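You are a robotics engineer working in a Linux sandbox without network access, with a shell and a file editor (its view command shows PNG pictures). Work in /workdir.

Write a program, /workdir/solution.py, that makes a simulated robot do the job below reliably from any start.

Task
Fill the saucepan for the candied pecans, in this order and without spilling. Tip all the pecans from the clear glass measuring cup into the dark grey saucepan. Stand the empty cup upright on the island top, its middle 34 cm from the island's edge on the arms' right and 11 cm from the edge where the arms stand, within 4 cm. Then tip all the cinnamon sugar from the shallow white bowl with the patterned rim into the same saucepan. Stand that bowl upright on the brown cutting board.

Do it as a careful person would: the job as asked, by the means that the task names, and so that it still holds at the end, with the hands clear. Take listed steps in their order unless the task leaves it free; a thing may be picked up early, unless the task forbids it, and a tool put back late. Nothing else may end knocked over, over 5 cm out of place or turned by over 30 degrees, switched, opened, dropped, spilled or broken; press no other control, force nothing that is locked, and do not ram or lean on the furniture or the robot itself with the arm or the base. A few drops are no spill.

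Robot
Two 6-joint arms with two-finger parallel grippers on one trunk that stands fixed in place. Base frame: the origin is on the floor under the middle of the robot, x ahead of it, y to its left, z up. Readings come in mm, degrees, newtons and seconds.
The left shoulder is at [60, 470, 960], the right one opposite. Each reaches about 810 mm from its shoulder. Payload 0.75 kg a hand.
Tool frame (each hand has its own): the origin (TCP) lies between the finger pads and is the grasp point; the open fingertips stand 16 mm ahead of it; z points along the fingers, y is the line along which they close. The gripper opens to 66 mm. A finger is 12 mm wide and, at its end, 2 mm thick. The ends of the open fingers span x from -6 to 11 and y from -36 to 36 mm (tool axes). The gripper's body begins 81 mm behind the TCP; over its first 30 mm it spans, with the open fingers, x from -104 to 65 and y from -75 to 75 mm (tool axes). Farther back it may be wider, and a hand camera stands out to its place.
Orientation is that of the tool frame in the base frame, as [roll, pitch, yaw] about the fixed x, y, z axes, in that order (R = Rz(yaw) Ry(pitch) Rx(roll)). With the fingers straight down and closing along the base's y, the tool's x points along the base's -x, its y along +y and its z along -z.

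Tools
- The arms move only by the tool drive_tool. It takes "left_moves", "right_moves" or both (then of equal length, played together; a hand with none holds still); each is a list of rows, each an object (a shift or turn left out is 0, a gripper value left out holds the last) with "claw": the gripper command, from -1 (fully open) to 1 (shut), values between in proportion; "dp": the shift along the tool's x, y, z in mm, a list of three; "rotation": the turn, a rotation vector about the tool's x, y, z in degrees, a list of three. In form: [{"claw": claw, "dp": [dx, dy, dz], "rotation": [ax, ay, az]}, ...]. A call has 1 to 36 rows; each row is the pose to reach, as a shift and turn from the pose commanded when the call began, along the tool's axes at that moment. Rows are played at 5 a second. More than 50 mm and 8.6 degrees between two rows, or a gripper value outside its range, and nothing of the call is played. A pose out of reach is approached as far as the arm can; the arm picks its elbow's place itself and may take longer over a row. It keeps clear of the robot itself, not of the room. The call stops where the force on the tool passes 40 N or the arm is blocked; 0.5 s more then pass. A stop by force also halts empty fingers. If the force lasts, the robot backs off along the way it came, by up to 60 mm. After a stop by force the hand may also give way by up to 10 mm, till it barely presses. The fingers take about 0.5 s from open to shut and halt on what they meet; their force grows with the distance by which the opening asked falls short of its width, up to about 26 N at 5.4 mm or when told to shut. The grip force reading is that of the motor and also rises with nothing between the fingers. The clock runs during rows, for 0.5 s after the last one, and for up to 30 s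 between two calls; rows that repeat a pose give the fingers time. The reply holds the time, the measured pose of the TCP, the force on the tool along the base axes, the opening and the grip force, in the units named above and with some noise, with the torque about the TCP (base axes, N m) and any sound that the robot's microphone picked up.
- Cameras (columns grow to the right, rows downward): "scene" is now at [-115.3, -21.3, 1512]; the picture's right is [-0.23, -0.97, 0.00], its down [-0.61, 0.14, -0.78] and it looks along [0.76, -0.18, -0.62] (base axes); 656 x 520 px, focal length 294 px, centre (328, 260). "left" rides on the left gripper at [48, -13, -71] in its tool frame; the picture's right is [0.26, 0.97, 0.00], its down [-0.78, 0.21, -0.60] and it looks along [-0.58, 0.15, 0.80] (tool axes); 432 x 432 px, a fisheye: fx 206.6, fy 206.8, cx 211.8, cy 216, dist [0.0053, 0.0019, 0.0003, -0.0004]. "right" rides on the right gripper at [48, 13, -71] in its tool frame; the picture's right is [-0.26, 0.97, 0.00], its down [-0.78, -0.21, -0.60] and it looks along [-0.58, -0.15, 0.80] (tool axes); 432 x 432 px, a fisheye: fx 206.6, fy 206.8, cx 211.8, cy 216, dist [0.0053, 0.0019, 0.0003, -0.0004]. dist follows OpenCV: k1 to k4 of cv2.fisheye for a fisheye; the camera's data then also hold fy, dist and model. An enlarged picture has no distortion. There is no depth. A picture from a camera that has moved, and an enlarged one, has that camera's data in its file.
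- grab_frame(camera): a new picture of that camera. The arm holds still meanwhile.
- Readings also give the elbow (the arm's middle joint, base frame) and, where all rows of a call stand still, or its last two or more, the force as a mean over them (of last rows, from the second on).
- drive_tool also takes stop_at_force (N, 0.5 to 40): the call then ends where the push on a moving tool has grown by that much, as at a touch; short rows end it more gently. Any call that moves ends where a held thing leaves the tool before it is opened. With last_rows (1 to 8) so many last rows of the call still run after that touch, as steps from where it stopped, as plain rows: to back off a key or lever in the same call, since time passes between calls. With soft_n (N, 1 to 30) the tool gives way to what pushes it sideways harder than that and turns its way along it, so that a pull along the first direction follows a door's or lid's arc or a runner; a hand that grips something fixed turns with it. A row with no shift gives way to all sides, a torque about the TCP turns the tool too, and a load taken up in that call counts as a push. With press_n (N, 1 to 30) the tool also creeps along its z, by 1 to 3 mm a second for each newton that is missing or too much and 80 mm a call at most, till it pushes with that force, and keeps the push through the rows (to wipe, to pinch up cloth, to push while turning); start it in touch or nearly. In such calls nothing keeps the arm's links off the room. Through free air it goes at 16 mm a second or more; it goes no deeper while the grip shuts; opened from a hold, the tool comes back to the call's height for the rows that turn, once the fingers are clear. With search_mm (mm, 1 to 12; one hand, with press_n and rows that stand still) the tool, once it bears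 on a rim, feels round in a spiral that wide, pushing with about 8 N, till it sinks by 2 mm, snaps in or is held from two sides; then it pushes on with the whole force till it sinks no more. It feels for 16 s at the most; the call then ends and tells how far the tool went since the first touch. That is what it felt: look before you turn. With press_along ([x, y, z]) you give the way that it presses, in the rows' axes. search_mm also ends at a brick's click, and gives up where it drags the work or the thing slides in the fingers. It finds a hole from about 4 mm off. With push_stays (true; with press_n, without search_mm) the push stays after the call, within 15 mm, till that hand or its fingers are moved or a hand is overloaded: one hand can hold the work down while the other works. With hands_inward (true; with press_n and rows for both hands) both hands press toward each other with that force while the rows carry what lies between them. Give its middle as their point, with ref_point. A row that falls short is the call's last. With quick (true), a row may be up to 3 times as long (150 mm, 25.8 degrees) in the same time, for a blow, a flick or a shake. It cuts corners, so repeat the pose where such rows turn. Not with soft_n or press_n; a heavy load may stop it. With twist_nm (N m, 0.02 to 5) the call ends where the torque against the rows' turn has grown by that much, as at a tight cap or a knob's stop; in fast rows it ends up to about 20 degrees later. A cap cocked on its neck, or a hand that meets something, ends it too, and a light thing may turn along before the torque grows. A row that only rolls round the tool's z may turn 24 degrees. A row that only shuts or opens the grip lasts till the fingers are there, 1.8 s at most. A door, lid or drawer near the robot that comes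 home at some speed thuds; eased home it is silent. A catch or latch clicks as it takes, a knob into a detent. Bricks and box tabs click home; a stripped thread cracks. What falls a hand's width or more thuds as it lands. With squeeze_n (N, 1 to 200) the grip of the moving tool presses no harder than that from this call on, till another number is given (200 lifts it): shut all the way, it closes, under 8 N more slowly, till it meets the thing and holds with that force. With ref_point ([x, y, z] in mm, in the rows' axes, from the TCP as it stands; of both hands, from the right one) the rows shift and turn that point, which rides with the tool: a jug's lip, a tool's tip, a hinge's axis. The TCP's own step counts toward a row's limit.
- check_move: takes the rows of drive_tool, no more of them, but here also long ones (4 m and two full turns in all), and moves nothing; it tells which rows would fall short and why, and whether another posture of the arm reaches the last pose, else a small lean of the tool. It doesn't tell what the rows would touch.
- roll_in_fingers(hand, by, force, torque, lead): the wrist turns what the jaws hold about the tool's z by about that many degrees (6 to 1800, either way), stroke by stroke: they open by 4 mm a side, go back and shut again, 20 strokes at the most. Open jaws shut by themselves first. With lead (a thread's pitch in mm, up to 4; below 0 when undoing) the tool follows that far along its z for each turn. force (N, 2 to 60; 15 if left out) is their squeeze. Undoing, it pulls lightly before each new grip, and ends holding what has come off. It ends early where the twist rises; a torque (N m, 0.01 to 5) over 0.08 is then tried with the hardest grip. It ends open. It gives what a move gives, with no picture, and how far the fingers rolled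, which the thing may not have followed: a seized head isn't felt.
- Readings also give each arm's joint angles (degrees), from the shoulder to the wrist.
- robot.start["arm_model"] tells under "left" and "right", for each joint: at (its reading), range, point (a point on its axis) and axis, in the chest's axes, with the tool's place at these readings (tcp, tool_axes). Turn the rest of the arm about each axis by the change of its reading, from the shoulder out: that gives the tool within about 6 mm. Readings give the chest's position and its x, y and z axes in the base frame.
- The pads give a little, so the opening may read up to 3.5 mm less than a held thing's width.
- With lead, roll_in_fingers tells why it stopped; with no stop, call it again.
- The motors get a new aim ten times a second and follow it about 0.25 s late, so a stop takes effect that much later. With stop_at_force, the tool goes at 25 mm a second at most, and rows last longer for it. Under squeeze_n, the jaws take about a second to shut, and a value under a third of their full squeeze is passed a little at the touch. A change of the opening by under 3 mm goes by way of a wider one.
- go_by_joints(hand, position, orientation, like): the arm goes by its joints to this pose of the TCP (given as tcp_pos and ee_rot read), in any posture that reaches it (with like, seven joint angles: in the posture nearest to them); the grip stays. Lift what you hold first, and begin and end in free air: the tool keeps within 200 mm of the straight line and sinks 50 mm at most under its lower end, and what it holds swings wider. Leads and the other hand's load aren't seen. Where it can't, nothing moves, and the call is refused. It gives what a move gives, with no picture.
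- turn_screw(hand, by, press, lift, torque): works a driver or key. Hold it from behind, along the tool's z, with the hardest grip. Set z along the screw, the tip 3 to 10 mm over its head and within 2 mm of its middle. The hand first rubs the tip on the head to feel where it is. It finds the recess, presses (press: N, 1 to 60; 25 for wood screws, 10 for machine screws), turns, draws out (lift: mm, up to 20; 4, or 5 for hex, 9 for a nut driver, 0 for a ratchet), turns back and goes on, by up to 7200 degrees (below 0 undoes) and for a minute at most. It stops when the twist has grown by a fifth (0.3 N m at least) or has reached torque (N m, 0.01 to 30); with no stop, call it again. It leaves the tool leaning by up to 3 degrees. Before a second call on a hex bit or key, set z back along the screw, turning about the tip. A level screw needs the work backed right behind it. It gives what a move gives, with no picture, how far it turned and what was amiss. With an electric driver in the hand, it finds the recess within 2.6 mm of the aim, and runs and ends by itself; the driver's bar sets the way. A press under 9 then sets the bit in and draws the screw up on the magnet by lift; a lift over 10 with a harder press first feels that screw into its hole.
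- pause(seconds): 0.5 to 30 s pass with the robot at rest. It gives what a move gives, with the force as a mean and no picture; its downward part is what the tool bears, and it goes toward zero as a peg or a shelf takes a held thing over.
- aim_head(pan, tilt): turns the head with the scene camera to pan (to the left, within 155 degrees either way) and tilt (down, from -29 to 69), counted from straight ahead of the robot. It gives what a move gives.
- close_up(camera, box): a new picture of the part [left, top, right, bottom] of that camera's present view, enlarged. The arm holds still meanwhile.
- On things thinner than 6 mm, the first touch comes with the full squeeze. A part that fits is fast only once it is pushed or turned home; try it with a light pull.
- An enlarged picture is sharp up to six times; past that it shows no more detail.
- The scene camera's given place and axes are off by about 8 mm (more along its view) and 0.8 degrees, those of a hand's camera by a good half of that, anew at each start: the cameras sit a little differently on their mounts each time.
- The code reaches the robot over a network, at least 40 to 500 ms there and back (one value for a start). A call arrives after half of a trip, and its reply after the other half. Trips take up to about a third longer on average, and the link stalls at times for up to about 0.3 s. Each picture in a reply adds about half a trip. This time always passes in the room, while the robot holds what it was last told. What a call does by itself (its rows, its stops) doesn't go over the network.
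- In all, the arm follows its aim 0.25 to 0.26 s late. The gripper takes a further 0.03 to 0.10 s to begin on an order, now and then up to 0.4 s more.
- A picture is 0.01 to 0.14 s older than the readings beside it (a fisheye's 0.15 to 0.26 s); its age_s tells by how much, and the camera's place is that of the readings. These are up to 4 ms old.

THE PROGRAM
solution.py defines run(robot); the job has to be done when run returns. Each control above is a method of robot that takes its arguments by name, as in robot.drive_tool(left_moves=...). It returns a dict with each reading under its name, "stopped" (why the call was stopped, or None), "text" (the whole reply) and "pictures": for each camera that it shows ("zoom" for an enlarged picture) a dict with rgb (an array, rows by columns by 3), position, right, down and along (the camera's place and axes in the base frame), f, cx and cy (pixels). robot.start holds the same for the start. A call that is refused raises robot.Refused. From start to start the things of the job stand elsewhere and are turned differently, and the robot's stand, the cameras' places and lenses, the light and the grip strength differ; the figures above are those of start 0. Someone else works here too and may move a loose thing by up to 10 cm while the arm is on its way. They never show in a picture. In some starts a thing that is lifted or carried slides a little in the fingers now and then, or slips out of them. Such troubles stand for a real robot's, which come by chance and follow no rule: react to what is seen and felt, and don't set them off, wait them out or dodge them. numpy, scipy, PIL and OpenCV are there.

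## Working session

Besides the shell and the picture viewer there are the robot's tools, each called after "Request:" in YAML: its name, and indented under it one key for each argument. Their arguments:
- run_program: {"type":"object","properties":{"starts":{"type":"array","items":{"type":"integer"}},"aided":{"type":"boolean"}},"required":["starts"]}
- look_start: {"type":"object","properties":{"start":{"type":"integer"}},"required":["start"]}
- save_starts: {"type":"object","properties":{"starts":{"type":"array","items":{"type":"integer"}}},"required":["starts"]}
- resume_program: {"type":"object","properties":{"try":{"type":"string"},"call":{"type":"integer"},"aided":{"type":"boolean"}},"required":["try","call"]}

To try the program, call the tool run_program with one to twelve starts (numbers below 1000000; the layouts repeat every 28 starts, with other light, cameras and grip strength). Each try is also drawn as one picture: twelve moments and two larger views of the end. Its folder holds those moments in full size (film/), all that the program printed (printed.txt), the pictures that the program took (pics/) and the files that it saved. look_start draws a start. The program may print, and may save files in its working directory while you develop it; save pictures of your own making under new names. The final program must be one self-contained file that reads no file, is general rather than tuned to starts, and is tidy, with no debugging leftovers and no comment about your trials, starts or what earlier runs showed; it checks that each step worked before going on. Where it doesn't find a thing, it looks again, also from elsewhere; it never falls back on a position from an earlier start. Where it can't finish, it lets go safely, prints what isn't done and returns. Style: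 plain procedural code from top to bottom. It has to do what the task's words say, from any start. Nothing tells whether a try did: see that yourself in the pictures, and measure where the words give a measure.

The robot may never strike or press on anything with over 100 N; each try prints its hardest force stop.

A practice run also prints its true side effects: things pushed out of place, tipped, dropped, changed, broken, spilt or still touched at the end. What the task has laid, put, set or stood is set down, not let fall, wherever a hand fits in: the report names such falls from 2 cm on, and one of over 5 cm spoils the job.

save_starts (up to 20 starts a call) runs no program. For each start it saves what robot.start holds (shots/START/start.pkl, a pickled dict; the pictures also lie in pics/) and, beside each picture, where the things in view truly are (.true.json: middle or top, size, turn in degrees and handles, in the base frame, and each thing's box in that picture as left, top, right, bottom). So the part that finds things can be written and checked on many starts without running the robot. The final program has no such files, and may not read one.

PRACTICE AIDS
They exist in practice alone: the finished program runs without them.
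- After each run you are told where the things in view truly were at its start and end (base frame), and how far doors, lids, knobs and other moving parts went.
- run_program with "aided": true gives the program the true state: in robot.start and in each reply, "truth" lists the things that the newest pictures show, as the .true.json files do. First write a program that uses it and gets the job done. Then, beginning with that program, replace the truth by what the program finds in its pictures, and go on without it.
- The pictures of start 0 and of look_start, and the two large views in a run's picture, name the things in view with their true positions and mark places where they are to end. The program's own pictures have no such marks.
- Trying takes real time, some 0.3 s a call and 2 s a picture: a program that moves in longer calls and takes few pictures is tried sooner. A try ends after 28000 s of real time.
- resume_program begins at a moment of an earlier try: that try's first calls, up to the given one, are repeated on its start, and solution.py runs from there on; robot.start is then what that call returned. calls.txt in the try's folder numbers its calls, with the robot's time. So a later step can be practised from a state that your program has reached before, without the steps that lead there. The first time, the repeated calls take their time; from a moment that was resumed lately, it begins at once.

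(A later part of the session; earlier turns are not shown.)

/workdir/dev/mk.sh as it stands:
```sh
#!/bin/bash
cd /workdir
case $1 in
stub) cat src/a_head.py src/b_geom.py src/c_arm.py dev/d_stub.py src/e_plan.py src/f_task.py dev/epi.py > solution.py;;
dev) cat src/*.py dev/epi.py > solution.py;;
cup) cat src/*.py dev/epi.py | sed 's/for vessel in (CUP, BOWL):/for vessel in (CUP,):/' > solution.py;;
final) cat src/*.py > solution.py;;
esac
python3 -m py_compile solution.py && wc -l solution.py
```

```bash
cd /workdir; cat src/d1_match.py src/d2_look.py
```

```text
# ---------------------------------------------------------------- matching models to pictures

def project(cam, points):
    d = np.asarray(points, float) - cam['position']
    x, y, z = d @ cam['right'], d @ cam['down'], d @ cam['along']
    if cam.get('model') == 'fisheye':
        r = np.hypot(x, y) + 1e-9
        a = np.arctan2(r, z)
        s = a * np.polyval([*cam['dist'][::-1], 1.0], a * a) / r
    else:
        s = 1.0 / np.maximum(z, 1.0)
    return np.stack([cam['cx'] + cam['f'] * s * x, cam['cy'] + cam.get('fy', cam['f']) * s * y], -1)


def pixels_per_mm(cam, place):
    return cam['f'] / np.linalg.norm(place - cam['position'])


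def sample(cam, image, points):
    """The image's values at rows of points in space; 0 outside the picture."""
    return cv2.remap(image.astype(np.float32), project(cam, points).astype(np.float32), None, cv2.INTER_LINEAR)


def blurred(image, pixels):
    return cv2.GaussianBlur(image.astype(np.float32), (0, 0), max(pixels, 0.6))


def disc(pixels):
    return cv2.getStructuringElement(cv2.MORPH_ELLIPSE, (2 * int(pixels / 2) + 3,) * 2)


def ramp(values, low, high):
    return np.clip((values - low) / (high - low), 0.0, 1.0)


def tones(cam):
    """Logarithms of red, green and blue: their contrasts don't depend on exposure or colour cast."""
    return np.moveaxis(np.log(blurred(cam['rgb'], 0.8) + 25.0), 2, 0)


def tones_on_stone(cam):
    """The tones against those of the picture's light quarter, which is mostly the island top."""
    red, green, blue = tones(cam)
    light = blue >= np.percentile(blue, 75)
    return [tone - np.median(tone[light]) for tone in (red, green, blue)]


def pale_stone(cam, _scale):
    red, green, _ = tones_on_stone(cam)
    return ramp(green, -0.6, -0.2) * ramp(green - red, -0.2, -0.08)


def brown_wood(cam, _scale):
    red, green, _ = tones_on_stone(cam)
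    return ramp(red - green, 0.1, 0.22)


def dark_grey(cam, _scale):
    red, green, _ = tones_on_stone(cam)
    return ramp(red, -0.55, -0.85) * ramp(red - green, 0.2, 0.1)


def glass_edges(cam, scale):
    """Narrow bands that are a little greener than what lies on either side."""
    red, green, _ = tones(cam)
    tint = green - red
    tint = np.clip(tint - np.median(tint[green >= np.percentile(green, 60)]), -0.06, None)
    return ramp(cv2.morphologyEx(tint, cv2.MORPH_TOPHAT, disc(11.0 * scale)), 0.015, 0.07) * ramp(tint, 0.33, 0.22)


def china_pattern(cam, scale):
    """Fine dark marks, not brown, on white."""
    red, green, blue = tones(cam)
    ground = cv2.morphologyEx(blue, cv2.MORPH_CLOSE, disc(9.0 * scale))
    white = np.percentile(ground, 97)
    tint = green - red - np.median((green - red)[blue > white - 0.2])
    greyish = ramp(tint, -0.09, -0.04) * ramp(tint, 0.25, 0.17)
    return ramp(ground - blue, 0.03, 0.22) * ramp(ground - white, -0.65, -0.4) * greyish


def template(*groups):
    """Points and weights from groups of (points, weight of the whole group)."""
    return np.vstack([p for p, _ in groups]), np.concatenate([np.full(len(p), w / len(p)) for p, w in groups])


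def polyline(corners, count):
    corners = np.array([(x, y, 0.0) for x, y in corners])
    return np.vstack([np.linspace(a, b, count, endpoint=False) for a, b in zip(corners, corners[1:])])


def corner_template():
    """The island top's front right corner: x along the right edge, y along the front edge."""
    return template((polyline([(450, 18), (9, 18), (9, 560)], 40), 1.0),
                    (polyline([(450, -10), (-19, -10), (-19, 560)], 40), -1.0))


def board_template():
    border = np.array([(1, 1), (1, -1), (-1, -1), (-1, 1), (1, 1)])
    return template((polyline(border * (BOARD_HALF - 8.0), 16), 1.0), (polyline(border * (BOARD_HALF + 8.0), 16), -1.0))


def pan_template():
    """The silhouette from the robot's side: the far half of the rim and the near half of the base."""
    return template(*[(np.vstack([arc(PAN_RADIUS + d, 0.0, -95, 95, 32), arc(86.0 + d, -82.0, 105, 255, 24)]), weight)
                      for d, weight in ((-6, 0.8), (6, -0.8), (-22, 0.2), (22, -0.2))])


def cup_template():
    bearings = np.arange(0.0, 360.0, 5.0)
    radii = np.minimum(55.0 / np.cos(np.radians(np.clip(np.abs(bearings - 180.0) - 35.0, None, 0.0))), 65.0)
    handle = [(66, 0, -11), (74, 0, -11), (82, 0, -13), (89, 0, -19), (93, 0, -28), (95, 0, -40), (96, 0, -52)]
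    return template((radii[:, None] * heading(bearings) - 2.5 * UP, 0.9), (np.array(handle, float), 0.1))


def bowl_template():
    return template((circle(72.7, -2.0, 48), 0.6), (circle(67.3, -9.0, 48), 0.4),
                    (circle(76.4, 0.0, 48), -0.6), (circle(82.0, 0.0, 24), -0.2), (circle(47.0, -33.0, 24), -0.2))


def held_cup_template(bearing):
    """The stretches of rim and base that the hand's camera sees beside a pinch at that bearing."""
    stretches = [(55.5, -2.5, -15, 75, 0.6), (55.5, 2.0, 10, 75, -0.25), (55.0, -7.0, 10, 75, -0.25),
                 (41.0, -89.0, 5, 95, 0.4), (46.0, -97.0, 5, 95, -0.3)]
    return template(*[(arc(r, z, bearing + a, bearing + b, 24), weight) for r, z, a, b, weight in stretches])


def tipped_cup_template(cam, V):
    """The cup's rim and handle, and the outline of its wall and base as this camera sees it from the side."""
    eye = carried(np.linalg.inv(V), cam['position'])
    side, groups = azimuth(eye), []
    base = side if eye[2] > -90.0 else side + 180.0
    for out, weight in ((0.0, 0.55), (7.0, -0.4)):
        walls = [carried(pose(turn(UP, side + s), 0.0), np.linspace((55 + out, 0, -8), (43 + out, 0, -85), 14))
                 for s in (-90, 90)]
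        groups.append((np.vstack(walls + [arc(41.0 + out, -90.0 - out, base - 85, base + 85, 18)]), weight))
    return template((cup_template()[0][:72], 0.35), (cup_template()[0][72:], 0.1), *groups)


def held_bowl_template(cam, V, bearing):
    """The bowl's own pattern, as this picture shows it beside a pinch at that bearing."""
    wall = [(75, -0.5), (72, -3), (69, -6.5), (66, -10), (63, -14), (59, -19), (54, -25)]
    points = np.vstack([arc(r, z, bearing + 10, bearing + 250, 70) for r, z in wall])
    scale = pixels_per_mm(cam, V[:3, 3])
    values = sample(cam, blurred(china_pattern(cam, scale), 0.8 * scale), carried(V, points)[None])[0]
    weights = values - values.mean()
    return points, weights / max(weights @ values, 1.0)


def match(cam, evidence, model, guess, spread, pivot=None):
    """The pose near guess at which the model's points gather the most evidence, and how much that is.

    spread bounds the shifts along and the turns about the axes of pivot, which is the guess itself by default.
    """
    pivot = guess if pivot is None else pivot
    points, weights = carried(np.linalg.inv(pivot) @ guess, model[0]), model[1]
    scale = pixels_per_mm(cam, guess[:3, 3])
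    image = evidence(cam, scale)
    spread, rng = np.array(spread, float), np.random.default_rng(0)

    def motions(trials):
        tilts = Rotation.from_rotvec(trials[:, 3:] * spread[3:] * [1, 1, 0], degrees=True)
        spins = Rotation.from_rotvec(trials[:, 3:] * spread[3:] * [0, 0, 1], degrees=True)
        return pivot[:3, :3] @ (tilts * spins).as_matrix(), carried(pivot, trials[:, :3] * spread[:3])

    def merit(trials, view):
        R, p = motions(trials)
        gathered = sample(cam, view, points @ R.transpose(0, 2, 1) + p[:, None]) @ weights
        return gathered * (1.0 - 0.02 * (trials ** 2).sum(axis=1)) - (np.abs(trials).max(axis=1) > 1.0)

    trials = rng.uniform(-1, 1, (1500000 // len(points), 6)) * (spread > 0)
    for mm, keep in ((4.0, 200), (2.0, 90), (0.8, 48)):
        view, trials[-1] = blurred(image, mm * scale), 0.0
        merits = merit(trials, view)
        order = np.argsort(-merits)[:keep]
        trials, merits = trials[order], merits[order]
        for _ in range(40):
            a, b = rng.integers(keep, size=(2, keep))
            leader = np.argsort(-merits)[rng.integers(keep // 6, size=keep)]
            pull = (trials[leader] - trials + trials[a] - trials[b]) * (rng.random((keep, 6)) < 0.8)
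            jitter = rng.normal(size=trials.shape) * (spread > 0) * mm / np.maximum(spread, 4.0)
            bred = trials + rng.random((keep, 1)) * (pull + 0.3 * jitter)
            bred_merits = merit(bred, view)
            better = bred_merits > merits
            trials[better], merits[better] = bred[better], bred_merits[better]
    R, p = motions(trials[[merits.argmax()]])
    return pose(R[0], p[0]) @ np.linalg.inv(pivot) @ guess, float(merits.max())


# ---------------------------------------------------------------- looking

# For each thing: its evidence and template, the least score that counts as finding it with the head's and with a
# hand's camera, the half width of the view that is searched, the search's spread, and the places searched round.
LOOKS = {
    'measuring cup': (glass_edges, cup_template(), 0.55, 0.62, 200.0, [170, 130, 25, 0, 0, 180],
                      [(x, y, CUP['rim_z']) for x in (480, 680) for y in (-220, -60, -400)]),
    'bowl': (china_pattern, bowl_template(), 0.3, 0.24, 200.0, [170, 130, 25, 0, 0, 0],
             [(x, y, BOWL['rim_z']) for x in (540, 400) for y in (220, 60, 400)]),
    'saucepan': (dark_grey, pan_template(), 0.45, 0.4, 280.0, [190, 190, 0, 0, 0, 0],
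                 [(490, y, PAN_RIM_Z) for y in (0, 250, -250)]),
    'cutting board': (brown_wood, board_template(), 0.25, 0.25, None, [250, 400, 0, 0, 0, 90], [(550, 0, BOARD_Z)]),
    "island's corner": (pale_stone, corner_template(), 0.6, 0.5, None, [150, 250, 0, 0, 0, 20],
                        [(350, -520, COUNTER_Z)]),
}


def head_picture(bot, place=None, half=None):
    """The head camera's picture; with half, enlarged to that far either side of the place."""
    if half is None:
        cam = bot['wide'] = bot['robot'].grab_frame(camera='scene')['pictures']['scene']
    else:
        wide = bot['wide']
        size = np.array(wide['rgb'].shape[1::-1])
        pixels = half * wide['f'] / abs((place - wide['position']) @ wide['along'])
        reach = size * min(pixels / size[0], 0.5)
        middle = np.clip(project(wide, place - bot['offset']), reach, size - reach)
        box = np.r_[middle - reach, middle + reach].astype(int).tolist()
        cam = bot['robot'].close_up(camera='scene', box=box)['pictures']['zoom']
    return {**cam, 'position': cam['position'] + bot['offset']}


def aim_head(bot, view):
    if view != bot['view']:
        bot['now'], bot['view'] = bot['robot'].aim_head(pan=view[0], tilt=view[1]), view
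        head_picture(bot)


def hand_picture(bot, arm):
    cam = bot['robot'].grab_frame(camera=arm['hand'])['pictures'][arm['hand']]
    return {**cam, 'position': cam['position'] + here(bot, arm)[:3, :3] @ arm['mount']}


def mount_error(start, hand):
    """How far the hand's camera is from its given place, in the tool's axes, judged by the open fingertips."""
    cam, T = start['pictures'][hand], tool_pose(start, hand)
    red, half = blurred(cam['rgb'][..., 0], 0.7), start[hand + '_gripper_width'] / 2
    pixels = np.dstack(np.indices(red.shape)[::-1])
    tips, seen = np.array([(7.5, -half, 16.0), (7.5, half, 16.0)]), []
    for side, point in zip((-1, 1), tips):
        tip, root = project(cam, carried(T, [point, (0.0, side * (half + 12.0), -10.0)]))
        near = np.linalg.norm(pixels - tip, axis=-1) < 38
        dark = np.percentile(red[np.linalg.norm(pixels - root, axis=-1) < 30], 20)
        finger = np.uint8(near & (red < np.sqrt(dark * np.percentile(red[near], 70))))
        finger = cv2.morphologyEx(finger, cv2.MORPH_OPEN, np.ones((2, 2)))
        count, labels, stats, _ = cv2.connectedComponentsWithStats(finger)
        if count < 2:
            return np.zeros(3)
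        finger = pixels[labels == 1 + stats[1:, cv2.CC_STAT_AREA].argmax()]
        seen.append(finger[(finger @ (tip - root)).argmax()])
    fit = least_squares(lambda shift: (project(cam, carried(T, tips - shift)) - seen).ravel(), np.zeros(3))
    return fit.x if np.linalg.norm(fit.fun) < 3.5 and np.linalg.norm(fit.x) < 18.0 else np.zeros(3)


def match_thing(cam, name, guess, spread):
    """A named thing's pose and score. The bowl, which can lean on things, may do so if it matches much better then."""
    V, score = match(cam, *LOOKS[name][:2], guess, spread)
    if name == BOWL['name']:
        leaning, leaning_score = match(cam, *LOOKS[name][:2], guess, [*spread[:2], 35, 45, 45, 0])
        if leaning_score > score + 0.1:
            return leaning, leaning_score
    return V, score


def find(bot, arm, name):
    """The thing's pose: sought with the head from one view after another, and then with the hand if that is free."""
    least, least_by_hand, half, spread, places = LOOKS[name][2:]
    places = np.array(places, float)
    for view, place in itertools.product(HEAD_VIEWS, places):
        aim_head(bot, view)
        V, score = match_thing(head_picture(bot, place, half), name, pose(np.eye(3), place), spread)
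        if score > least:
            return V
    for place in places if arm['hold'] is None else []:
        lookout = pose(turn(UP, azimuth(place - arm['shoulder'])) @ turn(Y, -25.0) @ arm['home'][:3, :3], place)
        move(bot, arm, [within_reach(arm, shifted(lookout, (LOOKOUT_Z - place[2]) * UP))], tries=3, mm=35, deg=8)
        V, score = match_thing(hand_picture(bot, arm), name, pose(np.eye(3), place), spread)
        if score > least_by_hand:
            return V
    raise Setback(f'the {name} is nowhere to be seen')


def see_vessel(bot, arm, vessel, V, shift):
    """The vessel's pose as the hand's camera has it, if it is within shift of V."""
    spread = [shift, shift, 22, 8, 8, 20 if vessel is CUP else 0]
    seen, score = match_thing(hand_picture(bot, arm), vessel['name'], V, spread)
    return seen if score > LOOKS[vessel['name']][3] else None


def align_cameras(bot, vessel, V):
    """Shift the head's camera, and the landmark that it has seen, so that it agrees with the hand's on the vessel."""
    evidence, model, least = LOOKS[vessel['name']][:3]
    upright = pose(turn(UP, azimuth(V[:3, 0])), [*V[:2, 3], vessel['rim_z']])
    cam = head_picture(bot, upright[:3, 3], 150.0)
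    seen, score = match(cam, evidence, model, upright, [45, 45, 40, 0, 0, 15])
    if score > least:
        shift, ray = upright[:3, 3] - seen[:3, 3], bot['landmark'][:3, 3] - cam['position']
        bot['offset'] = bot['offset'] + shift
        bot['landmark'] = shifted(bot['landmark'], shift - ray * shift[2] / ray[2])


def pan_has_moved(bot, pan):
    """Whether the pan, which the hand may half hide, matches much better somewhere else."""
    cam, guess = head_picture(bot, pan, 250.0), pose(np.eye(3), pan)
    near, far = (match(cam, dark_grey, pan_template(), guess, [by, by, 0, 0, 0, 0])[1] for by in (12, 130))
    return far > near + 0.17


def reading_error(bot, arm, so_far):
    """How far from where the arm's readings put it the head sees the tipped cup. The arm hides a tipped bowl."""
    if arm['hold']['vessel'] is BOWL:
        return so_far
    V = shifted(held_pose(bot, arm), so_far)
    middle = carried(V, -0.5 * CUP['height'] * UP)
    cam = head_picture(bot, middle, 200.0)
    ray = unit(middle - cam['position'])
    across = unit(np.cross(ray, UP))
    pivot = pose(np.c_[across, np.cross(ray, across), ray], middle)
    seen, score = match(cam, glass_edges, tipped_cup_template(cam, V), V, [40, 40, 0, 7, 7, 10], pivot)
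    return so_far + (seen[:3, 3] - V[:3, 3]) * (score > 0.3)


def measure_grip(bot, arm):
    """Update the tool's pose in the held vessel's frame from the hand's camera. Tells whether that saw it clearly."""
    hold, cam, T = arm['hold'], hand_picture(bot, arm), here(bot, arm)
    vessel, bearing = hold['vessel'], hold['bearing']
    evidence, V = LOOKS[vessel['name']][0], held_pose(bot, arm)
    down, along = inward(vessel, bearing), heading(bearing - 90.0)
    wall = pose(np.c_[along, np.cross(down, along), down], hold['grip'][:3, 3])
    if hold['model'] is None and vessel is BOWL:
        V = match(cam, evidence, bowl_template(), V, [0, 8, 0, 8, 20, 8], V @ wall)[0]
        hold['model'] = held_bowl_template(cam, V, bearing)
    elif hold['model'] is None:
        hold['model'] = held_cup_template(bearing)
    V, score = match(cam, evidence, hold['model'], V, vessel['play'], V @ wall)
    if score > 0.35:
        hold['grip'] = np.linalg.inv(V) @ T
    return score > 0.35


def is_empty(bot, arm):
    """Whether the held vessel's floor shows no dark patch on the side of the lip."""
    cam, bearing, height = hand_picture(bot, arm), arm['hold']['bearing'], arm['hold']['vessel']['height']
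    floor = np.vstack([arc(r, 9.0 - height, bearing + 30.0, bearing + 200.0, 2 * r) for r in range(3, 28, 3)])
    green = sample(cam, cv2.medianBlur(cam['rgb'][..., 1].copy(), 7), carried(held_pose(bot, arm), floor)[None])
    return np.mean(green < 0.55 * np.percentile(cam['rgb'][..., 1], 90)) < 0.06
```

```bash
cd /workdir; cat src/e_plan.py src/f_task.py
```

```text
# ---------------------------------------------------------------- planning

def inward(vessel, bearing):
    """The way down the vessel's wall at that bearing."""
    wall = np.radians(vessel['wall'])
    return -np.cos(wall) * UP - np.sin(wall) * heading(bearing)


def pinch(vessel, bearing):
    """The tool's pose in the vessel's frame for a pinch on the wall at that bearing."""
    down, along = inward(vessel, bearing), heading(bearing - 90.0)
    slant = np.radians(vessel['slant'])
    y, z = np.cross(along, down), np.cos(slant) * down + np.sin(slant) * along
    centring = 0.5 * vessel['depth'] * np.tan(slant) - 4 * np.sin(slant)
    place = vessel['radius'] * heading(bearing) + vessel['depth'] * down + centring * along
    return pose(np.c_[np.cross(y, z), y, z], place)


def choose_pinch(arm, vessel, V):
    """The bearing and the pinch: on the shoulder's side, clear of handle and spout, and not where the rim dips.

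    A leaning vessel is only stood up with it, so then the hand may also be turned over.
    """
    wanted = azimuth(arm['shoulder'] - V[:3, 3]) + vessel['pinch_turn'] - azimuth(V[:3, 0])
    bearings = sorted(range(0, 360, 3), key=lambda b: abs(wrap(b - wanted)))
    for bearing, roll in itertools.product(bearings, (0, 180) if leans(V) else (0,)):
        grip = rolled(pinch(vessel, bearing), roll)
        G = V @ grip
        free = all(abs(wrap(bearing - at)) >= by for at, by in vessel['keep_off'])
        high = V[2, :3] @ heading(bearing) > -0.15 and carried(G, HAND_POINTS)[:, 2].min() > BOARD_Z + 15.0
        easy = strain(arm, [G]) == 0 and abs(arm_angles(arm, G)[5]) < 130.0
        if free and high and easy and np.linalg.norm(wrist_offset(arm, G)) < REACH + 25:
            return bearing, grip
    raise Setback(f"the {vessel['name']} is out of reach")


def pour_pose(arm, hold, pan, tilt, dip, lip_turn, swing):
    """The tool's pose that tips the vessel by tilt with its lip low over the pan, as nearly as the arm reaches.

    dip (0 to 1) gives up some of the clearance, and more of it for what is well inside or outside the pan's rim.
    lip_turn takes the lip round the rim, from opposite the pinch towards the hand's camera.
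    swing takes the wrist round the lip, from the line to the shoulder.
    """
    vessel, grip = hold['vessel'], hold['grip']
    lip_bearing = hold['bearing'] + 180.0 - lip_turn
    tipped = turn(Y, tilt) @ turn(UP, -lip_bearing)
    V = pose(tipped, -tipped @ (vessel['radius'] * heading(lip_bearing)))
    direction = azimuth(arm['shoulder'] - pan) + swing - azimuth(carried(V @ grip, -arm['links'][2] * UP))
    V = pose(turn(UP, direction), pan - vessel['throw'] * heading(direction)) @ V
    points = np.vstack([carried(V, outline(vessel)), carried(V @ grip, HAND_POINTS)])
    off_rim = np.abs(np.linalg.norm((points - pan)[:, :2], axis=1) - PAN_RADIUS)
    lowest = (points[:, 2] + dip * np.interp(off_rim, [15.0, 55.0], [14.0, 36.0])).min()
    reach = EASY_REACH if tilt == vessel['tilts'][0] else REACH
    return within_reach(arm, shifted(V, (pan[2] + CLEARANCE - lowest) * UP) @ grip, reach)


def landing(hold, T, pan):
    """With the tool at T: how far from the pan's middle the contents come down, and from how high over its rim."""
    V = T @ np.linalg.inv(hold['grip'])
    rim = carried(V, circle(hold['vessel']['radius'], count=90))
    miss = rim[rim[:, 2].argmin()] + hold['vessel']['throw'] * heading(azimuth(V[:3, 2])) - pan
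    return np.linalg.norm(miss[:2]), miss[2]


def leverage(arm, hold, T):
    """The shoulder's load with the tool at T: the level distances of elbow, wrist, hand and vessel, by weight."""
    q = arm_angles(arm, T)
    middle = carried(T @ np.linalg.inv(hold['grip']), -0.5 * hold['vessel']['height'] * UP)
    masses = np.vstack([carried(T, [-arm['links'][2] * UP, -110.0 * UP]), middle]) - arm['shoulder']
    return arm['links'][0] * np.cos(np.radians(q[1])) + masses @ heading(q[0]) @ [1, 1, hold['vessel']['weight']]


def plan_pour(arm, hold, pan):
    """The tool's poses for the vessel's tilts. Where the shoulder is too weak to rise, it only sinks."""
    tilts, dips = hold['vessel']['tilts'], hold['vessel']['dips']
    best, least = None, np.inf
    for lip_turns, swing in itertools.product(hold['vessel']['lip_turns'], range(-60, 61, 10)):
        turns = np.interp(tilts, [tilts[1], tilts[-2]], lip_turns)
        poses = [pour_pose(arm, hold, pan, *stage, swing) for stage in zip(tilts, dips, turns)]
        q = np.array([arm_angles(arm, T) for T in poses])
        if leverage(arm, hold, poses[-2]) > LIFTABLE:
            q[:, 1] = np.maximum.accumulate(q[::-1, 1])[::-1]
            poses = [on_wrist(arm, angles, T[:3, :3]) for angles, T in zip(q, poses)]
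        miss, fall = np.array([landing(hold, T, pan) for T in poses[3:]]).T
        winding = np.abs(np.diff(q[:, 3:], axis=0)).sum()
        stretch = np.mean([max(np.linalg.norm(wrist_offset(arm, T)) - EASY_REACH, 0.0) for T in poses])
        cost = miss.mean() + 0.8 * fall[:-1].mean() + 0.2 * stretch + 0.04 * winding + 3 * strain(arm, poses)
        if miss.max() < 50.0 and strain(arm, poses) < 8.0 and cost < least:
            best, least = poses, cost
    if best is None:
        raise Setback('the saucepan is out of reach')
    return best


def plan_return(arm, hold, T, poised):
    """From T back to the pour's first pose: swing the hand inwards till the shoulder can lift, rise, bend the elbow."""
    q, q_poised = arm_angles(arm, T), arm_angles(arm, poised)
    side = np.sign(wrap(azimuth(T[:3, 2]) - q[0]))
    swung = [on_wrist(arm, q, turn(UP, side * swing) @ T[:3, :3]) for swing in range(0, 81, 10)]
    folded = next((F for F in swung if leverage(arm, hold, F) < LIFTABLE), swung[-1])
    risen = on_wrist(arm, q + [0, 4, 0, 0, 0, 0], folded[:3, :3])
    return [folded, risen, on_wrist(arm, [*q_poised[:2], min(q[2], q_poised[2])], poised[:3, :3]), poised]


# ---------------------------------------------------------------- the job

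def bring(bot, arm, path, **pace):
    """Take the held vessel through these poses."""
    move(bot, arm, [within_reach(arm, V @ arm['hold']['grip'], REACH) for V in path], tries=5, **pace)


def is_holding(bot, arm):
    return arm['hold'] is not None and bot['now'][arm['hand'] + '_gripper_width'] > 1.2


def check_hold(bot, arm):
    """Measure how the vessel sits in the fingers now, and make sure that it sits well."""
    hold = arm['hold']
    vessel = hold['vessel']
    if not is_holding(bot, arm):
        raise Setback(f"the {vessel['name']} has left the fingers")
    if bot['now'][arm['hand'] + '_gripper_width'] > hold['width'] + 4.0:
        raise Setback(f"the {vessel['name']} is prying the fingers apart")
    seen = measure_grip(bot, arm)
    depth = -hold['grip'][2, 3] / np.cos(np.radians(vessel['wall']))
    if not seen or depth < vessel['depth'] - 10.0 or gap(hold['grip'], hold['pinch'])[1] > 22.0:
        raise Setback(f"the {vessel['name']} is sliding out of the fingers")


def hover_over(bot, arm, vessel):
    """Bring the open hand over the vessel, seeking that anew if it has been moved. Returns its pose."""
    for _ in range(4):
        V = find(bot, arm, vessel['name'])
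        view = shifted(V @ choose_pinch(arm, vessel, V)[1], 105.0 * UP)
        move(bot, arm, [within_reach(arm, view, REACH)], tries=3, mm=35, deg=8, claw=HALF_OPEN)
        V = see_vessel(bot, arm, vessel, V, 45.0)
        if V is not None:
            return V
        move(bot, arm, [arm['home']], tries=3, mm=35, deg=8)
    raise Setback(f"the hand's camera doesn't find the {vessel['name']}")


def pick_up(bot, arm, vessel):
    V = hover_over(bot, arm, vessel)
    if vessel is CUP:
        align_cameras(bot, vessel, V)
    bearing, grip = choose_pinch(arm, vessel, V)
    down = inward(vessel, bearing)
    poised = V @ shifted(grip, -58.0 * down)
    move(bot, arm, [poised], mm=15)
    settle(bot, arm, poised, 4.0)
    V = see_vessel(bot, arm, vessel, V, 20.0)
    if V is None:
        raise Setback(f"the {vessel['name']} isn't under the fingers any more")
    arm['way_out'] = -V[:3, :3] @ down
    if not settle(bot, arm, V @ shifted(grip, -52.0 * down), 3.0):
        raise Setback(f"the hand can't be lined up with the {vessel['name']}")
    move(bot, arm, [V @ shifted(grip, -15.0 * down)], mm=10)
    move(bot, arm, [V @ grip], mm=6)
    settle(bot, arm, V @ grip, 3.0)
    arm['hold'] = {'vessel': vessel, 'bearing': bearing, 'pinch': grip, 'grip': grip, 'rest': V, 'model': None,
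                   'width': min(set_claw(bot, arm, SHUT), 9.0)}
    if leans(V):
        upright = Rotation.align_vectors([UP], [V[:3, 2]])[0].as_matrix() @ V[:3, :3]
        arm['hold']['rest'] = pose(upright, goal_place(bot, vessel, pose(upright, [*V[:2, 3], vessel['rim_z']])))
        raise Setback(f"the {vessel['name']} has to be stood upright first")
    check_hold(bot, arm)


def lift(bot, arm, height):
    """Raise the held vessel off its stand, making sure on the way that the pinch holds."""
    for up in np.linspace(0.0, height, int(np.ceil(height / 35.0)) + 1)[1:]:
        bring(bot, arm, [shifted(arm['hold']['rest'], up * UP)], mm=12)
        check_hold(bot, arm)


def tip_out(bot, arm):
    """Empty the held vessel into the pan and bring it back upright to where it was."""
    hold, way_back = arm['hold'], [arm['goal']]
    pan = bot['pan'] = find(bot, arm, 'saucepan')[:3, 3]
    plan = plan_pour(arm, hold, pan)
    try:
        move(bot, arm, plan[:1], tries=5, mm=20, deg=4)
        check_hold(bot, arm)
        plan = plan_pour(arm, hold, pan)
        way_back.insert(0, plan[0])
        move(bot, arm, plan[:2], tries=5, mm=12, deg=3)
        check_hold(bot, arm)
        if pan_has_moved(bot, pan):
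            raise Setback('the saucepan has been moved')
        error = reading_error(bot, arm, np.zeros(3))
        plan = plan_pour(arm, hold, pan - error)
        move(bot, arm, plan[2:4], tries=5, mm=10, deg=2)
        drift = reading_error(bot, arm, error) - error
        plan = [within_reach(arm, shifted(T, -drift), REACH) for T in plan]
        move(bot, arm, plan[4:], tries=5, mm=10, deg=hold['vessel']['pace'])
        rocked = [rolled(plan[-1], roll) for roll in (6, -6, 6, -6, 0)]
        move(bot, arm, rocked, tries=2, deg=6.0, correct=False)
        bot['now'] = bot['robot'].pause(seconds=1.0)
        arm['pours'] += 1
    finally:
        if is_holding(bot, arm):
            if len(way_back) > 1:
                way_back[:1] = plan_return(arm, hold, arm['goal'], way_back[0])
            for T in way_back:
                move(bot, arm, [T], tries=5, mm=15, deg=4, correct=T is way_back[-1])


def goal_place(bot, vessel, V):
    """Where the middle of the rim is to stand, for a vessel that has stood at V."""
    if vessel is CUP:
        middle = carried(bot['landmark'], [CUP_FROM_FRONT, CUP_FROM_RIGHT, 0.0])
        return np.array([*(middle - CUP_MIDDLE * V[:3, 0])[:2], V[2, 3]])
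    x, y = BOARD_HALF - vessel['radius'] - 12.0
    spots = carried(bot['landmark'], np.mgrid[-x:x:41j, -y:y:61j, 0:1].reshape(3, -1).T)[:, :2]
    spots = spots[np.linalg.norm(spots - bot['pan'][:2], axis=1) > PAN_RADIUS + vessel['radius'] + 30.0]
    return np.array([*spots[np.linalg.norm(spots - V[:2, 3], axis=1).argmin()], V[2, 3]])


def check_placed(bot, arm, vessel):
    bot['landmark'] = find(bot, arm, vessel['landmark'])
    V = find(bot, arm, vessel['name'])
    if leans(V) or np.linalg.norm(goal_place(bot, vessel, V) - V[:3, 3]) > 24.0:
        raise Setback(f"the {vessel['name']} doesn't stand at its place")


def feel_for_surface(bot, arm, level):
    """Lower the held vessel till the hand stops following. Near the surface's level, less proof of that is enough."""
    vessel, lagging = arm['hold']['vessel'], 0.0
    while held_pose(bot, arm)[2, 3] > level + vessel['height'] - 30.0:
        before = here(bot, arm)
        if glide(bot, arm, [shifted(arm['goal'], -8.0 * UP)], mm=4.1, correct=False):
            return
        sunk = before[2, 3] - here(bot, arm)[2, 3]
        lagging = 0.0 if sunk > 6.0 else lagging + 8.0 - sunk
        if lagging > (6.0 if carried(held_pose(bot, arm), outline(vessel))[:, 2].min() < level + 6.0 else 13.0):
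            return
    raise Setback(f"there is nothing under the {vessel['name']}")


def set_down(bot, arm, place):
    """Stand the held vessel with the middle of its rim at that place, feeling for the surface, and let go."""
    hold = arm['hold']
    V = pose(hold['rest'][:3, :3], place)
    now = held_pose(bot, arm)
    height = now[2, 3] - place[2]
    if np.linalg.norm(now[:2, 3] - place[:2]) > 25.0:
        bring(bot, arm, [shifted(now, max(30.0 - height, 0.0) * UP), shifted(V, max(height, 30.0) * UP)], mm=20)
    if held_pose(bot, arm)[2, 3] - place[2] > 22.0:
        bring(bot, arm, [shifted(V, 22.0 * UP)], mm=15)
        settle(bot, arm, shifted(V, 22.0 * UP) @ hold['grip'], 4.0)
    feel_for_surface(bot, arm, place[2] - hold['vessel']['height'])
    arm['way_out'] = -V[:3, :3] @ inward(hold['vessel'], hold['bearing'])
    withdraw(bot, arm)


def withdraw(bot, arm):
    """Open the fingers and take them up, off whatever is between them."""
    T = here(bot, arm)
    arm.update(hold=None, sag=FREE_SAG, goal=T)
    glide(bot, arm, [T], correct=False)
    set_claw(bot, arm, HALF_OPEN)
    glide(bot, arm, [shifted(T, 25.0 * arm['way_out'])], mm=8)
    glide(bot, arm, [shifted(T, 60.0 * arm['way_out'])], mm=12)
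    T = shifted(T, 60.0 * arm['way_out'])
    glide(bot, arm, [within_reach(arm, shifted(T, max(1100.0 - T[2, 3], 0.0) * UP))])


def let_go(bot, arm):
    """After a setback: stand whatever is held back where it came from, and take the hand away."""
    hold = arm['hold']
    if is_holding(bot, arm):
        low = shifted(hold['rest'] @ hold['pinch'], 35.0 * UP)
        if here(bot, arm)[2, 3] > low[2, 3]:
            glide(bot, arm, [low], mm=20)
    if is_holding(bot, arm):
        measure_grip(bot, arm)
        set_down(bot, arm, hold['rest'][:3, 3])
    else:
        withdraw(bot, arm)
    glide(bot, arm, [arm['home']], mm=35, deg=8)


def empty_into_pan(bot, arm):
    """Tip the held vessel out, a second time if need be. Tells whether it then looks empty."""
    vessel = arm['hold']['vessel']
    lift(bot, arm, PAN_RIM_Z + CLEARANCE + vessel['height'] - vessel['rim_z'] + 8.0)
    while not (arm['pours'] and is_empty(bot, arm)):
        if arm['pours'] == 2:
            return False
        tip_out(bot, arm)
        check_hold(bot, arm)
    return True


def serve(bot, arm, vessel, todo):
    """Empty one vessel into the pan and stand it at its place, striking each step that has worked off the list."""
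    poured = False
    for attempt in range(ATTEMPTS):
        try:
            if attempt:
                let_go(bot, arm)
            bot['landmark'] = find(bot, arm, vessel['landmark'])
            pick_up(bot, arm, vessel)
            if poured:
                lift(bot, arm, 30.0)
            elif empty_into_pan(bot, arm):
                todo.remove(vessel['steps'][0])
            poured = True
            set_down(bot, arm, goal_place(bot, vessel, arm['hold']['rest']))
            move(bot, arm, [arm['home']], tries=3, mm=35, deg=8)
            check_placed(bot, arm, vessel)
            todo.remove(vessel['steps'][1])
            return
        except (Setback, bot['robot'].Refused) as setback:
            print(f'Setback: {setback}.')
    let_go(bot, arm)
    raise Setback(f"the {vessel['name']} has had all its attempts")


def run(robot):
    bot = {'robot': robot, 'now': robot.start, 'view': None, 'offset': np.zeros(3)}
    todo = CUP['steps'] + BOWL['steps']
    try:
        for vessel in (CUP, BOWL):
            serve(bot, describe_arm(robot.start, vessel['hand']), vessel, todo)
    except (Setback, robot.Refused) as setback:
        print(f'Giving up, as {setback}.')
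    print(f"Not done: {'; '.join(todo)}." if todo else 'Done.')
```

```bash
cd /workdir; sed -i "s/'measuring cup': (glass_edges, cup_template(), 0.55, 0.62/'measuring cup': (glass_edges, cup_template(), 0.55, 0.55/" src/d2_look.py; grep -n "measuring cup'" src/d2_look.py; cat dev/body.py; cat dev/res.py; cat dev/epi.py; cat dev/perr.py; ls runs/021_start3 runs/021_start3/pics | head -60
```

```text
6:    'measuring cup': (glass_edges, cup_template(), 0.55, 0.55, 200.0, [170, 130, 25, 0, 0, 180],
aim_head(bot,HEAD_VIEWS[0])
tl=lambda V:round(np.degrees(np.arccos(V[2,2])))
error=reading_error(bot,arm,np.zeros(3))
plan=plan_pour(arm,hold,pan-error); G0=hold['grip']
way=[plan[2],plan[3]]+[T for A,B in zip(plan[3:],plan[4:]) for T in steps(arm,A,B,60,11.0)]
for T in way:
    glide(bot,arm,[T],mm=30,deg=2)
    ok=measure_grip(bot,arm); t=[t for t in bot['robot'].pause(seconds=0.5)['truth'] if 'cup' in t['name']]
    print(tl(here(bot,arm)@np.linalg.inv(G0)),tl(held_pose(bot,arm)),t and t[0]['tilt'],ok,round([d for d in LOG if 'fits' in d][-1]['fits'][-1]['score'],2),rotvec(G0[:3,:3].T@hold['grip'][:3,:3]).round(),bot['now']['right_gripper_width'])
"""res.py RUN CALL body.py: solution.py that resumes after CALL with bot/arm rebuilt (logs like dev)"""
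import sys,pickle,glob,base64,numpy as np
L=pickle.load(open(f'/workdir/runs/{sys.argv[1]}/log.pkl','rb')); n=int(sys.argv[2])
nxt=[d for d in L if d['n']>n and d['call']=='drive_tool'][0]; cur=[d for d in L if d['n']<=n and d['call']=='drive_tool'][-1]
st=pickle.load(open('/workdir/shots/0/start.pkl','rb'))
pan=[f['V'][:3,3] for d in L if d['n']<=n for f in d.get('fits',[]) if f['evidence']=='dark_grey' and 'find' in f['stack']]
S=dict(arm=dict(nxt['arm'],goal=cur['arm']['goal']),pan=pan[-1] if pan else None,start={k:v for k,v in L[0].items() if k not in('truth','fits')}|{'arm_model':st['arm_model']})
src=''.join(open(f).read() for f in sorted(glob.glob('/workdir/src/*.py')))
src+=f'''
import pickle,base64
STATE=pickle.loads(base64.b64decode({base64.b64encode(pickle.dumps(S))!r}))
def mount_error(s,h): return np.zeros(3)
def run(robot):
    bot={{'robot':robot,'now':robot.start,'view':None,'offset':np.zeros(3),'pan':STATE['pan']}}
    arm=describe_arm(STATE['start'],STATE['arm']['hand']); arm.update(STATE['arm']); pan=STATE['pan']; hold=arm['hold']
    if hold: hold['vessel']=CUP if hold['vessel']==CUP['name'] else BOWL
'''+''.join('    '+l for l in open(sys.argv[3]))+open('/workdir/dev/epi.py').read().replace("if 'saucepan' in SEEN: _inspect(robot)","")
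open('/workdir/solution.py','w').write(src)


import pickle as _pk, sys as _sys, traceback as _tb
SEEN={}
LOG=[]
class _Rec:
    def __init__(s,r): s._r=r; s.start=r.start; s.Refused=r.Refused; s.n=0; s._note('start',{},r.start,[])
    def _note(s,name,k,rep,stack):
        for t in rep.get('truth',[]) or []:
            if 'centre' in t: SEEN[t['name']]=t
        d={a:b for a,b in rep.items() if a not in('pictures','text','arm_model')}
        d.update(n=s.n,call=name,stack=stack,args={a:(b if 'moves' not in a else len(b)) for a,b in k.items()},pics=list(rep.get('pictures',{}) or {}),text=rep['text'][:0] if not rep.get('stopped') and 'sound' not in rep['text'] and 'out of reach' not in rep['text'] else rep['text'][:1500])
        f=_sys._getframe(1)
        while f:
            if 'arm' in f.f_locals and isinstance(f.f_locals['arm'],dict):
                a=f.f_locals['arm']; d['arm']={x:(dict(a[x],vessel=a[x]['vessel']['name'],model=None) if x=='hold' and a[x] else a[x]) for x in('hand','aim','sag','goal','hold')}; break
            f=f.f_back
        LOG.append(d)
    def __getattr__(s,name):
        def f(**k):
            rep=getattr(s._r,name)(**k); s.n+=1
            s._note(name,k,rep,[x.name for x in _tb.extract_stack()[:-1] if x.filename==__file__][2:])
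            if name=='pause': s.close_up(camera='scene',box=[228,130,428,290])
            return rep
        return f
_match=match
def match(cam,evidence,model,guess,spread,pivot=None):
    V,sc=_match(cam,evidence,model,guess,spread,pivot)
    st=[x.name for x in _tb.extract_stack()[:-1] if x.filename==__file__][3:]
    LOG[-1].setdefault('fits',[]).append(dict(V=V,score=sc,guess=guess,evidence=evidence.__name__,stack=st,model=model,position=cam['position']))
    return V,sc
_run=run
ARMS={}
_da=describe_arm
def describe_arm(start,hand):
    ARMS[hand]=_da(start,hand); return ARMS[hand]
def _inspect(robot):
    bot={'robot':robot,'now':robot.pause(seconds=0.5)}
    pan=np.array(SEEN['saucepan']['centre'][:2]+[0.])-[88.5,0,0]
    c=robot.close_up(camera='scene',box=[238,190,418,330])['pictures']['zoom']; _pk.dump(c,open('inspect_head.pkl','wb'))
    for hand,off in (('right',(50,-60,1165)),('left',(130,100,1165))):
        arm=ARMS.get(hand) or _da(robot.start,hand); p=pan+off
        R=turn(UP,azimuth(p-arm['shoulder']))@turn(Y,125.0)@turn(UP,-155.0 if hand=="right" else 155.0)
        if arm_angles(arm,pose(R,p))[5]>170 or True:
            T=within_reach(arm,pose(R,p),550.)
            e=Rotation.from_matrix(R).as_euler('xyz',degrees=True).tolist()
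            try:
                robot.go_by_joints(hand=hand,position=shifted(T,-100*heading(azimuth(p-arm['shoulder']))+30*UP)[:3,3].tolist(),orientation=e)
                robot.go_by_joints(hand=hand,position=T[:3,3].tolist(),orientation=e)
                c=robot.grab_frame(camera=hand)['pictures'][hand]; cv2.imwrite(f'inspect_{hand}.png',c['rgb'][...,::-1]); _pk.dump(c,open(f'inspect_{hand}.pkl','wb'))
                robot.go_by_joints(hand=hand,position=shifted(T,-220*heading(azimuth(p-arm['shoulder']))+30*UP)[:3,3].tolist(),orientation=e)
            except robot.Refused as x: print('inspect',hand,x)
def run(robot):
    try: _run(_Rec(robot))
    finally: _pk.dump(LOG,open('log.pkl','wb'))
    if 'saucepan' in SEEN: _inspect(robot)
"""true lip (along pour, across, over rim) and tilt after each call of the cup's pour"""
import sys,os
args=sys.argv[1:]; sys.argv=['x']
exec(open('/workdir/dev/lg.py').read().split("if __name__")[0])
for r in sorted([os.path.basename(p) for a in args for p in glob.glob(f'/workdir/runs/{a}_*')],key=lambda r:int(r.split('start')[1])):
    L=load(r); S={}; on=False; pans=set(); sc=[]
    for d in L:
        for t in d.get('truth') or []:
            if 'centre' in t: S[t['name']]=t
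        if 'saucepan' in S: pans.add((*S['saucepan']['centre'],S['saucepan']['yaw'],S['saucepan']['tilt']))
        if 'pan_has_moved' in d['stack'] and d['arm']['hand']=='right': on=True; seq=[]; sc=[]
        if on and 'reading_error' in d['stack']: sc+=[round(f['score'],2) for f in d['fits']]
        if on and d['call']=='drive_tool' and d['arm']['hold']:
            c=S['glass measuring cup']; tp=np.array([*S['saucepan']['centre'][:2],1006])-[88.5,0,0]
            V=tool_pose(d,'right')@np.linalg.inv(d['arm']['hold']['grip']); az=azimuth(V[:3,2]); tl=np.degrees(np.arccos(V[2,2]))
            R=turn(heading(az+90),c['tilt']-tl)@V[:3,:3]; W=pose(R,np.array(c['centre'])-R@[18.5,0,-46.5]); rim=carried(W,circle(57,count=90)); l=turn(UP,-az)@(rim[rim[:,2].argmin()]-tp)
            seq.append('%d(%d):%d,%d,%d'%(c['tilt'],tl,*l)+('!' if d['stopped'] else ''))
        if on and d['call']=='pause': on=False
    print(r[9:],' '.join(seq),sc,'PAN MOVED %s'%sorted(pans) if len(pans)>1 else '')
runs/021_start3:
calls.txt
film
film.png
log.pkl
pics
printed.txt
solution.py

runs/021_start3/pics:
000_left.json
000_left.png
000_right.json
000_right.png
000_scene.json
000_scene.png
002_scene.json
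002_scene.png
003_scene.json
003_scene.png
004_zoom.json
004_zoom.png
006_right.json
006_right.png
009_zoom.json
009_zoom.png
011_right.json
011_right.png
012_zoom.json
012_zoom.png
015_right.json
015_right.png
021_right.json
021_right.png
024_right.json
024_right.png
026_right.json
026_right.png
028_right.json
028_right.png
031_right.json
031_right.png
032_zoom.json
032_zoom.png
035_right.json
035_right.png
037_right.json
037_right.png
038_zoom.json
038_zoom.png
045_zoom.json
045_zoom.png
054_right.json
054_right.png
055_right.json
055_right.png
072_scene.json
072_scene.png
073_zoom.json
073_zoom.png
```

```bash
cd /workdir/dev; python3 res.py 036_start137 57 body.py; python3 -m py_compile ../solution.py; python3 perr.py 036 034
```

```text
9 96(92):-42,2,1 112(109):-34,3,-4 129(127):-25,5,33 130(128):-26,4,37 [0.46, 0.33] 
60 85(91):-22,-3,11 99(106):-30,2,-15 117(124):-32,0,19 120(127):-32,0,35 120(127):-30,0,33 [0.52, 0.49] 
66 92(92):-25,-33,12 106(108):-25,-22,25 123(126):-34,-6,48 124(127):-34,-5,51 123(128):-31,-5,50 [0.44, 0.46] 
70 90(91):-43,-2,11 102(107):-33,-6,-2 116(124):-25,1,24 119(127):-25,1,31 120(128):-27,-1,32 [0.54, 0.39] 
73 88(91):-41,-21,5 104(109):-36,-11,6 118(128):-27,-3,53 118(127):-27,-1,41 [0.49, 0.39] 
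76 94(91):-38,10,23 109(107):-38,3,2 126(125):-34,5,32 128(128):-31,5,39 128(127):-33,3,36 [0.51, 0.34] 
128 84(91):-38,-5,14 98(106):-37,-2,-2 114(123):-37,-4,18 118(127):-36,-3,39 118(127):-38,-5,39 [0.5, 0.46] PAN MOVED [(548.0, -53.0, 988.0, 0.0, 0), (548.0, -52.0, 988.0, 0.0, 0)]
131 89(91):-37,-10,6 105(107):-38,-7,3 123(125):-34,-3,49 125(128):-33,-3,63 125(127):-33,-2,62 [0.6, 0.46] 
133 88(91):-35,-4,20 99(107):-24,-2,2 118(125):-25,0,36 120(128):-23,0,43 119(127):-22,0,41 [0.48, 0.43] 
134 87(91):-36,-4,16 97(107):-26,-2,11 114(124):-26,0,31 117(127):-26,0,41 117(128):-26,1,39 [0.55, 0.49] PAN MOVED [(548.0, 47.0, 988.0, 0.0, 0), (548.0, 48.0, 988.0, 0.0, 0)]
135 92(91):-38,0,12 107(107):-39,-3,0 124(125):-34,4,34 126(127):-33,4,41 126(127):-33,3,42 [0.52, 0.46] 
136 91(91):-43,3,9 104(108):-31,5,-2 120(127):-21,10,28 120(127):-22,9,29 [0.48, 0.43] 
137 83(92):-29,-5,22 97(107):-30,-3,15 115(125):-31,-2,36 117(127):-31,-2,42 117(127):-31,-3,41 [0.44, 0.43] 
138 84(91):-33,-3,21 98(106):-33,-7,-2 115(123):-30,-4,12 119(127):-29,-5,32 119(127):-30,-7,29 [0.48, 0.45] 
139 90(92):-33,4,3 105(107):-34,5,-6 118(125):-23,9,21 120(127):-24,9,26 120(128):-23,7,26 [0.52, 0.28] PAN MOVED [(548.0, 47.0, 988.0, 0.0, 0), (548.0, 48.0, 988.0, 0.0, 0)]
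140 88(91):-37,-1,17 103(107):-36,-7,4 121(125):-34,-5,34 124(128):-34,-5,43 124(128):-34,-6,42 [0.47, 0.41] 
141 90(91):-39,-8,3 101(107):-30,-6,2 119(125):-28,-3,36 121(127):-28,-3,42 121(128):-28,-4,41 [0.6, 0.44] PAN MOVED [(548.0, 47.0, 988.0, 0.0, 0), (548.0, 48.0, 988.0, 0.0, 0)]
142 93(91):-40,-5,3 110(109):-38,-6,11 128(128):-36,0,50 128(128):-37,-3,49 [0.57, 0.43] 
```

Request:
resume_program:
  try: "036_start137"
  call: 57
  aided: true

```text
start 137: the program ran to its end; ended at 118 s after 31 calls; force stops 0; side effects: measuring cup tipped; measuring cup is still touched; picture: runs/037_start137/film.png
truly, at the start (base frame, mm): glass measuring cup middle [484.0, -179.0, 961.0], turned -75.0 degrees; saucepan middle [548.0, 47.0, 988.0], turned 0.0 degrees; island top middle [940.0, 427.0, 898.0], turned 90.0 degrees; patterned bowl middle [642.0, 230.0, 946.0], turned 179.0 degrees
truly, at the end (base frame, mm): glass measuring cup middle [446.0, 92.0, 1127.0], turned -175.0 degrees; saucepan middle [548.0, 47.0, 988.0], turned 0.0 degrees; island top middle [940.0, 427.0, 898.0], turned 90.0 degrees; patterned bowl middle [642.0, 230.0, 946.0], turned 179.0 degrees; cutting board top [572.0, 106.0, 921.0], turned 90.0 degrees; cutting board middle [572.0, 106.0, 918.0], turned 89.0 degrees; sugar spoon middle [656.0, -235.0, 962.0], turned -88.0 degrees; small green bowl middle [656.0, -263.0, 949.0], turned 90.0 degrees; tasting spoon middle [814.0, 248.0, 972.0], turned -112.0 degrees; island top drawer middle [504.0, -120.0, 752.0], slid to 0.0 (shut 0.0, open 390.0); tasting spoon middle [816.0, 252.0, 971.0], turned -63.0 degrees; tasting spoon middle [807.0, 259.0, 971.0], turned 101.0 degrees
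truly, parts that move: island top drawer slides from 0 (shut) to 390 (open) mm: 0 at the start, 0 to 0 on the way, 0 at the end
80 80 72 True 0.58 [ 1. -6. -4.] 5.3
92 91 83 True 0.46 [-2. -7. -4.] 5.3
99 95 89 True 0.51 [-6. -7. -3.] 5.5
106 102 96 True 0.56 [-7. -6. -3.] 5.3
112 110 101 True 0.57 [-5. -1. -4.] 4.9
118 116 108 True 0.58 [-6. -1. -5.] 4.9
128 124 117 True 0.51 [-8. -2. -5.] 4.8
```

```bash
cd /workdir; dev/mk.sh final; grep -n "pickle\|open(\|truth" solution.py
```

```text
954 solution.py
```

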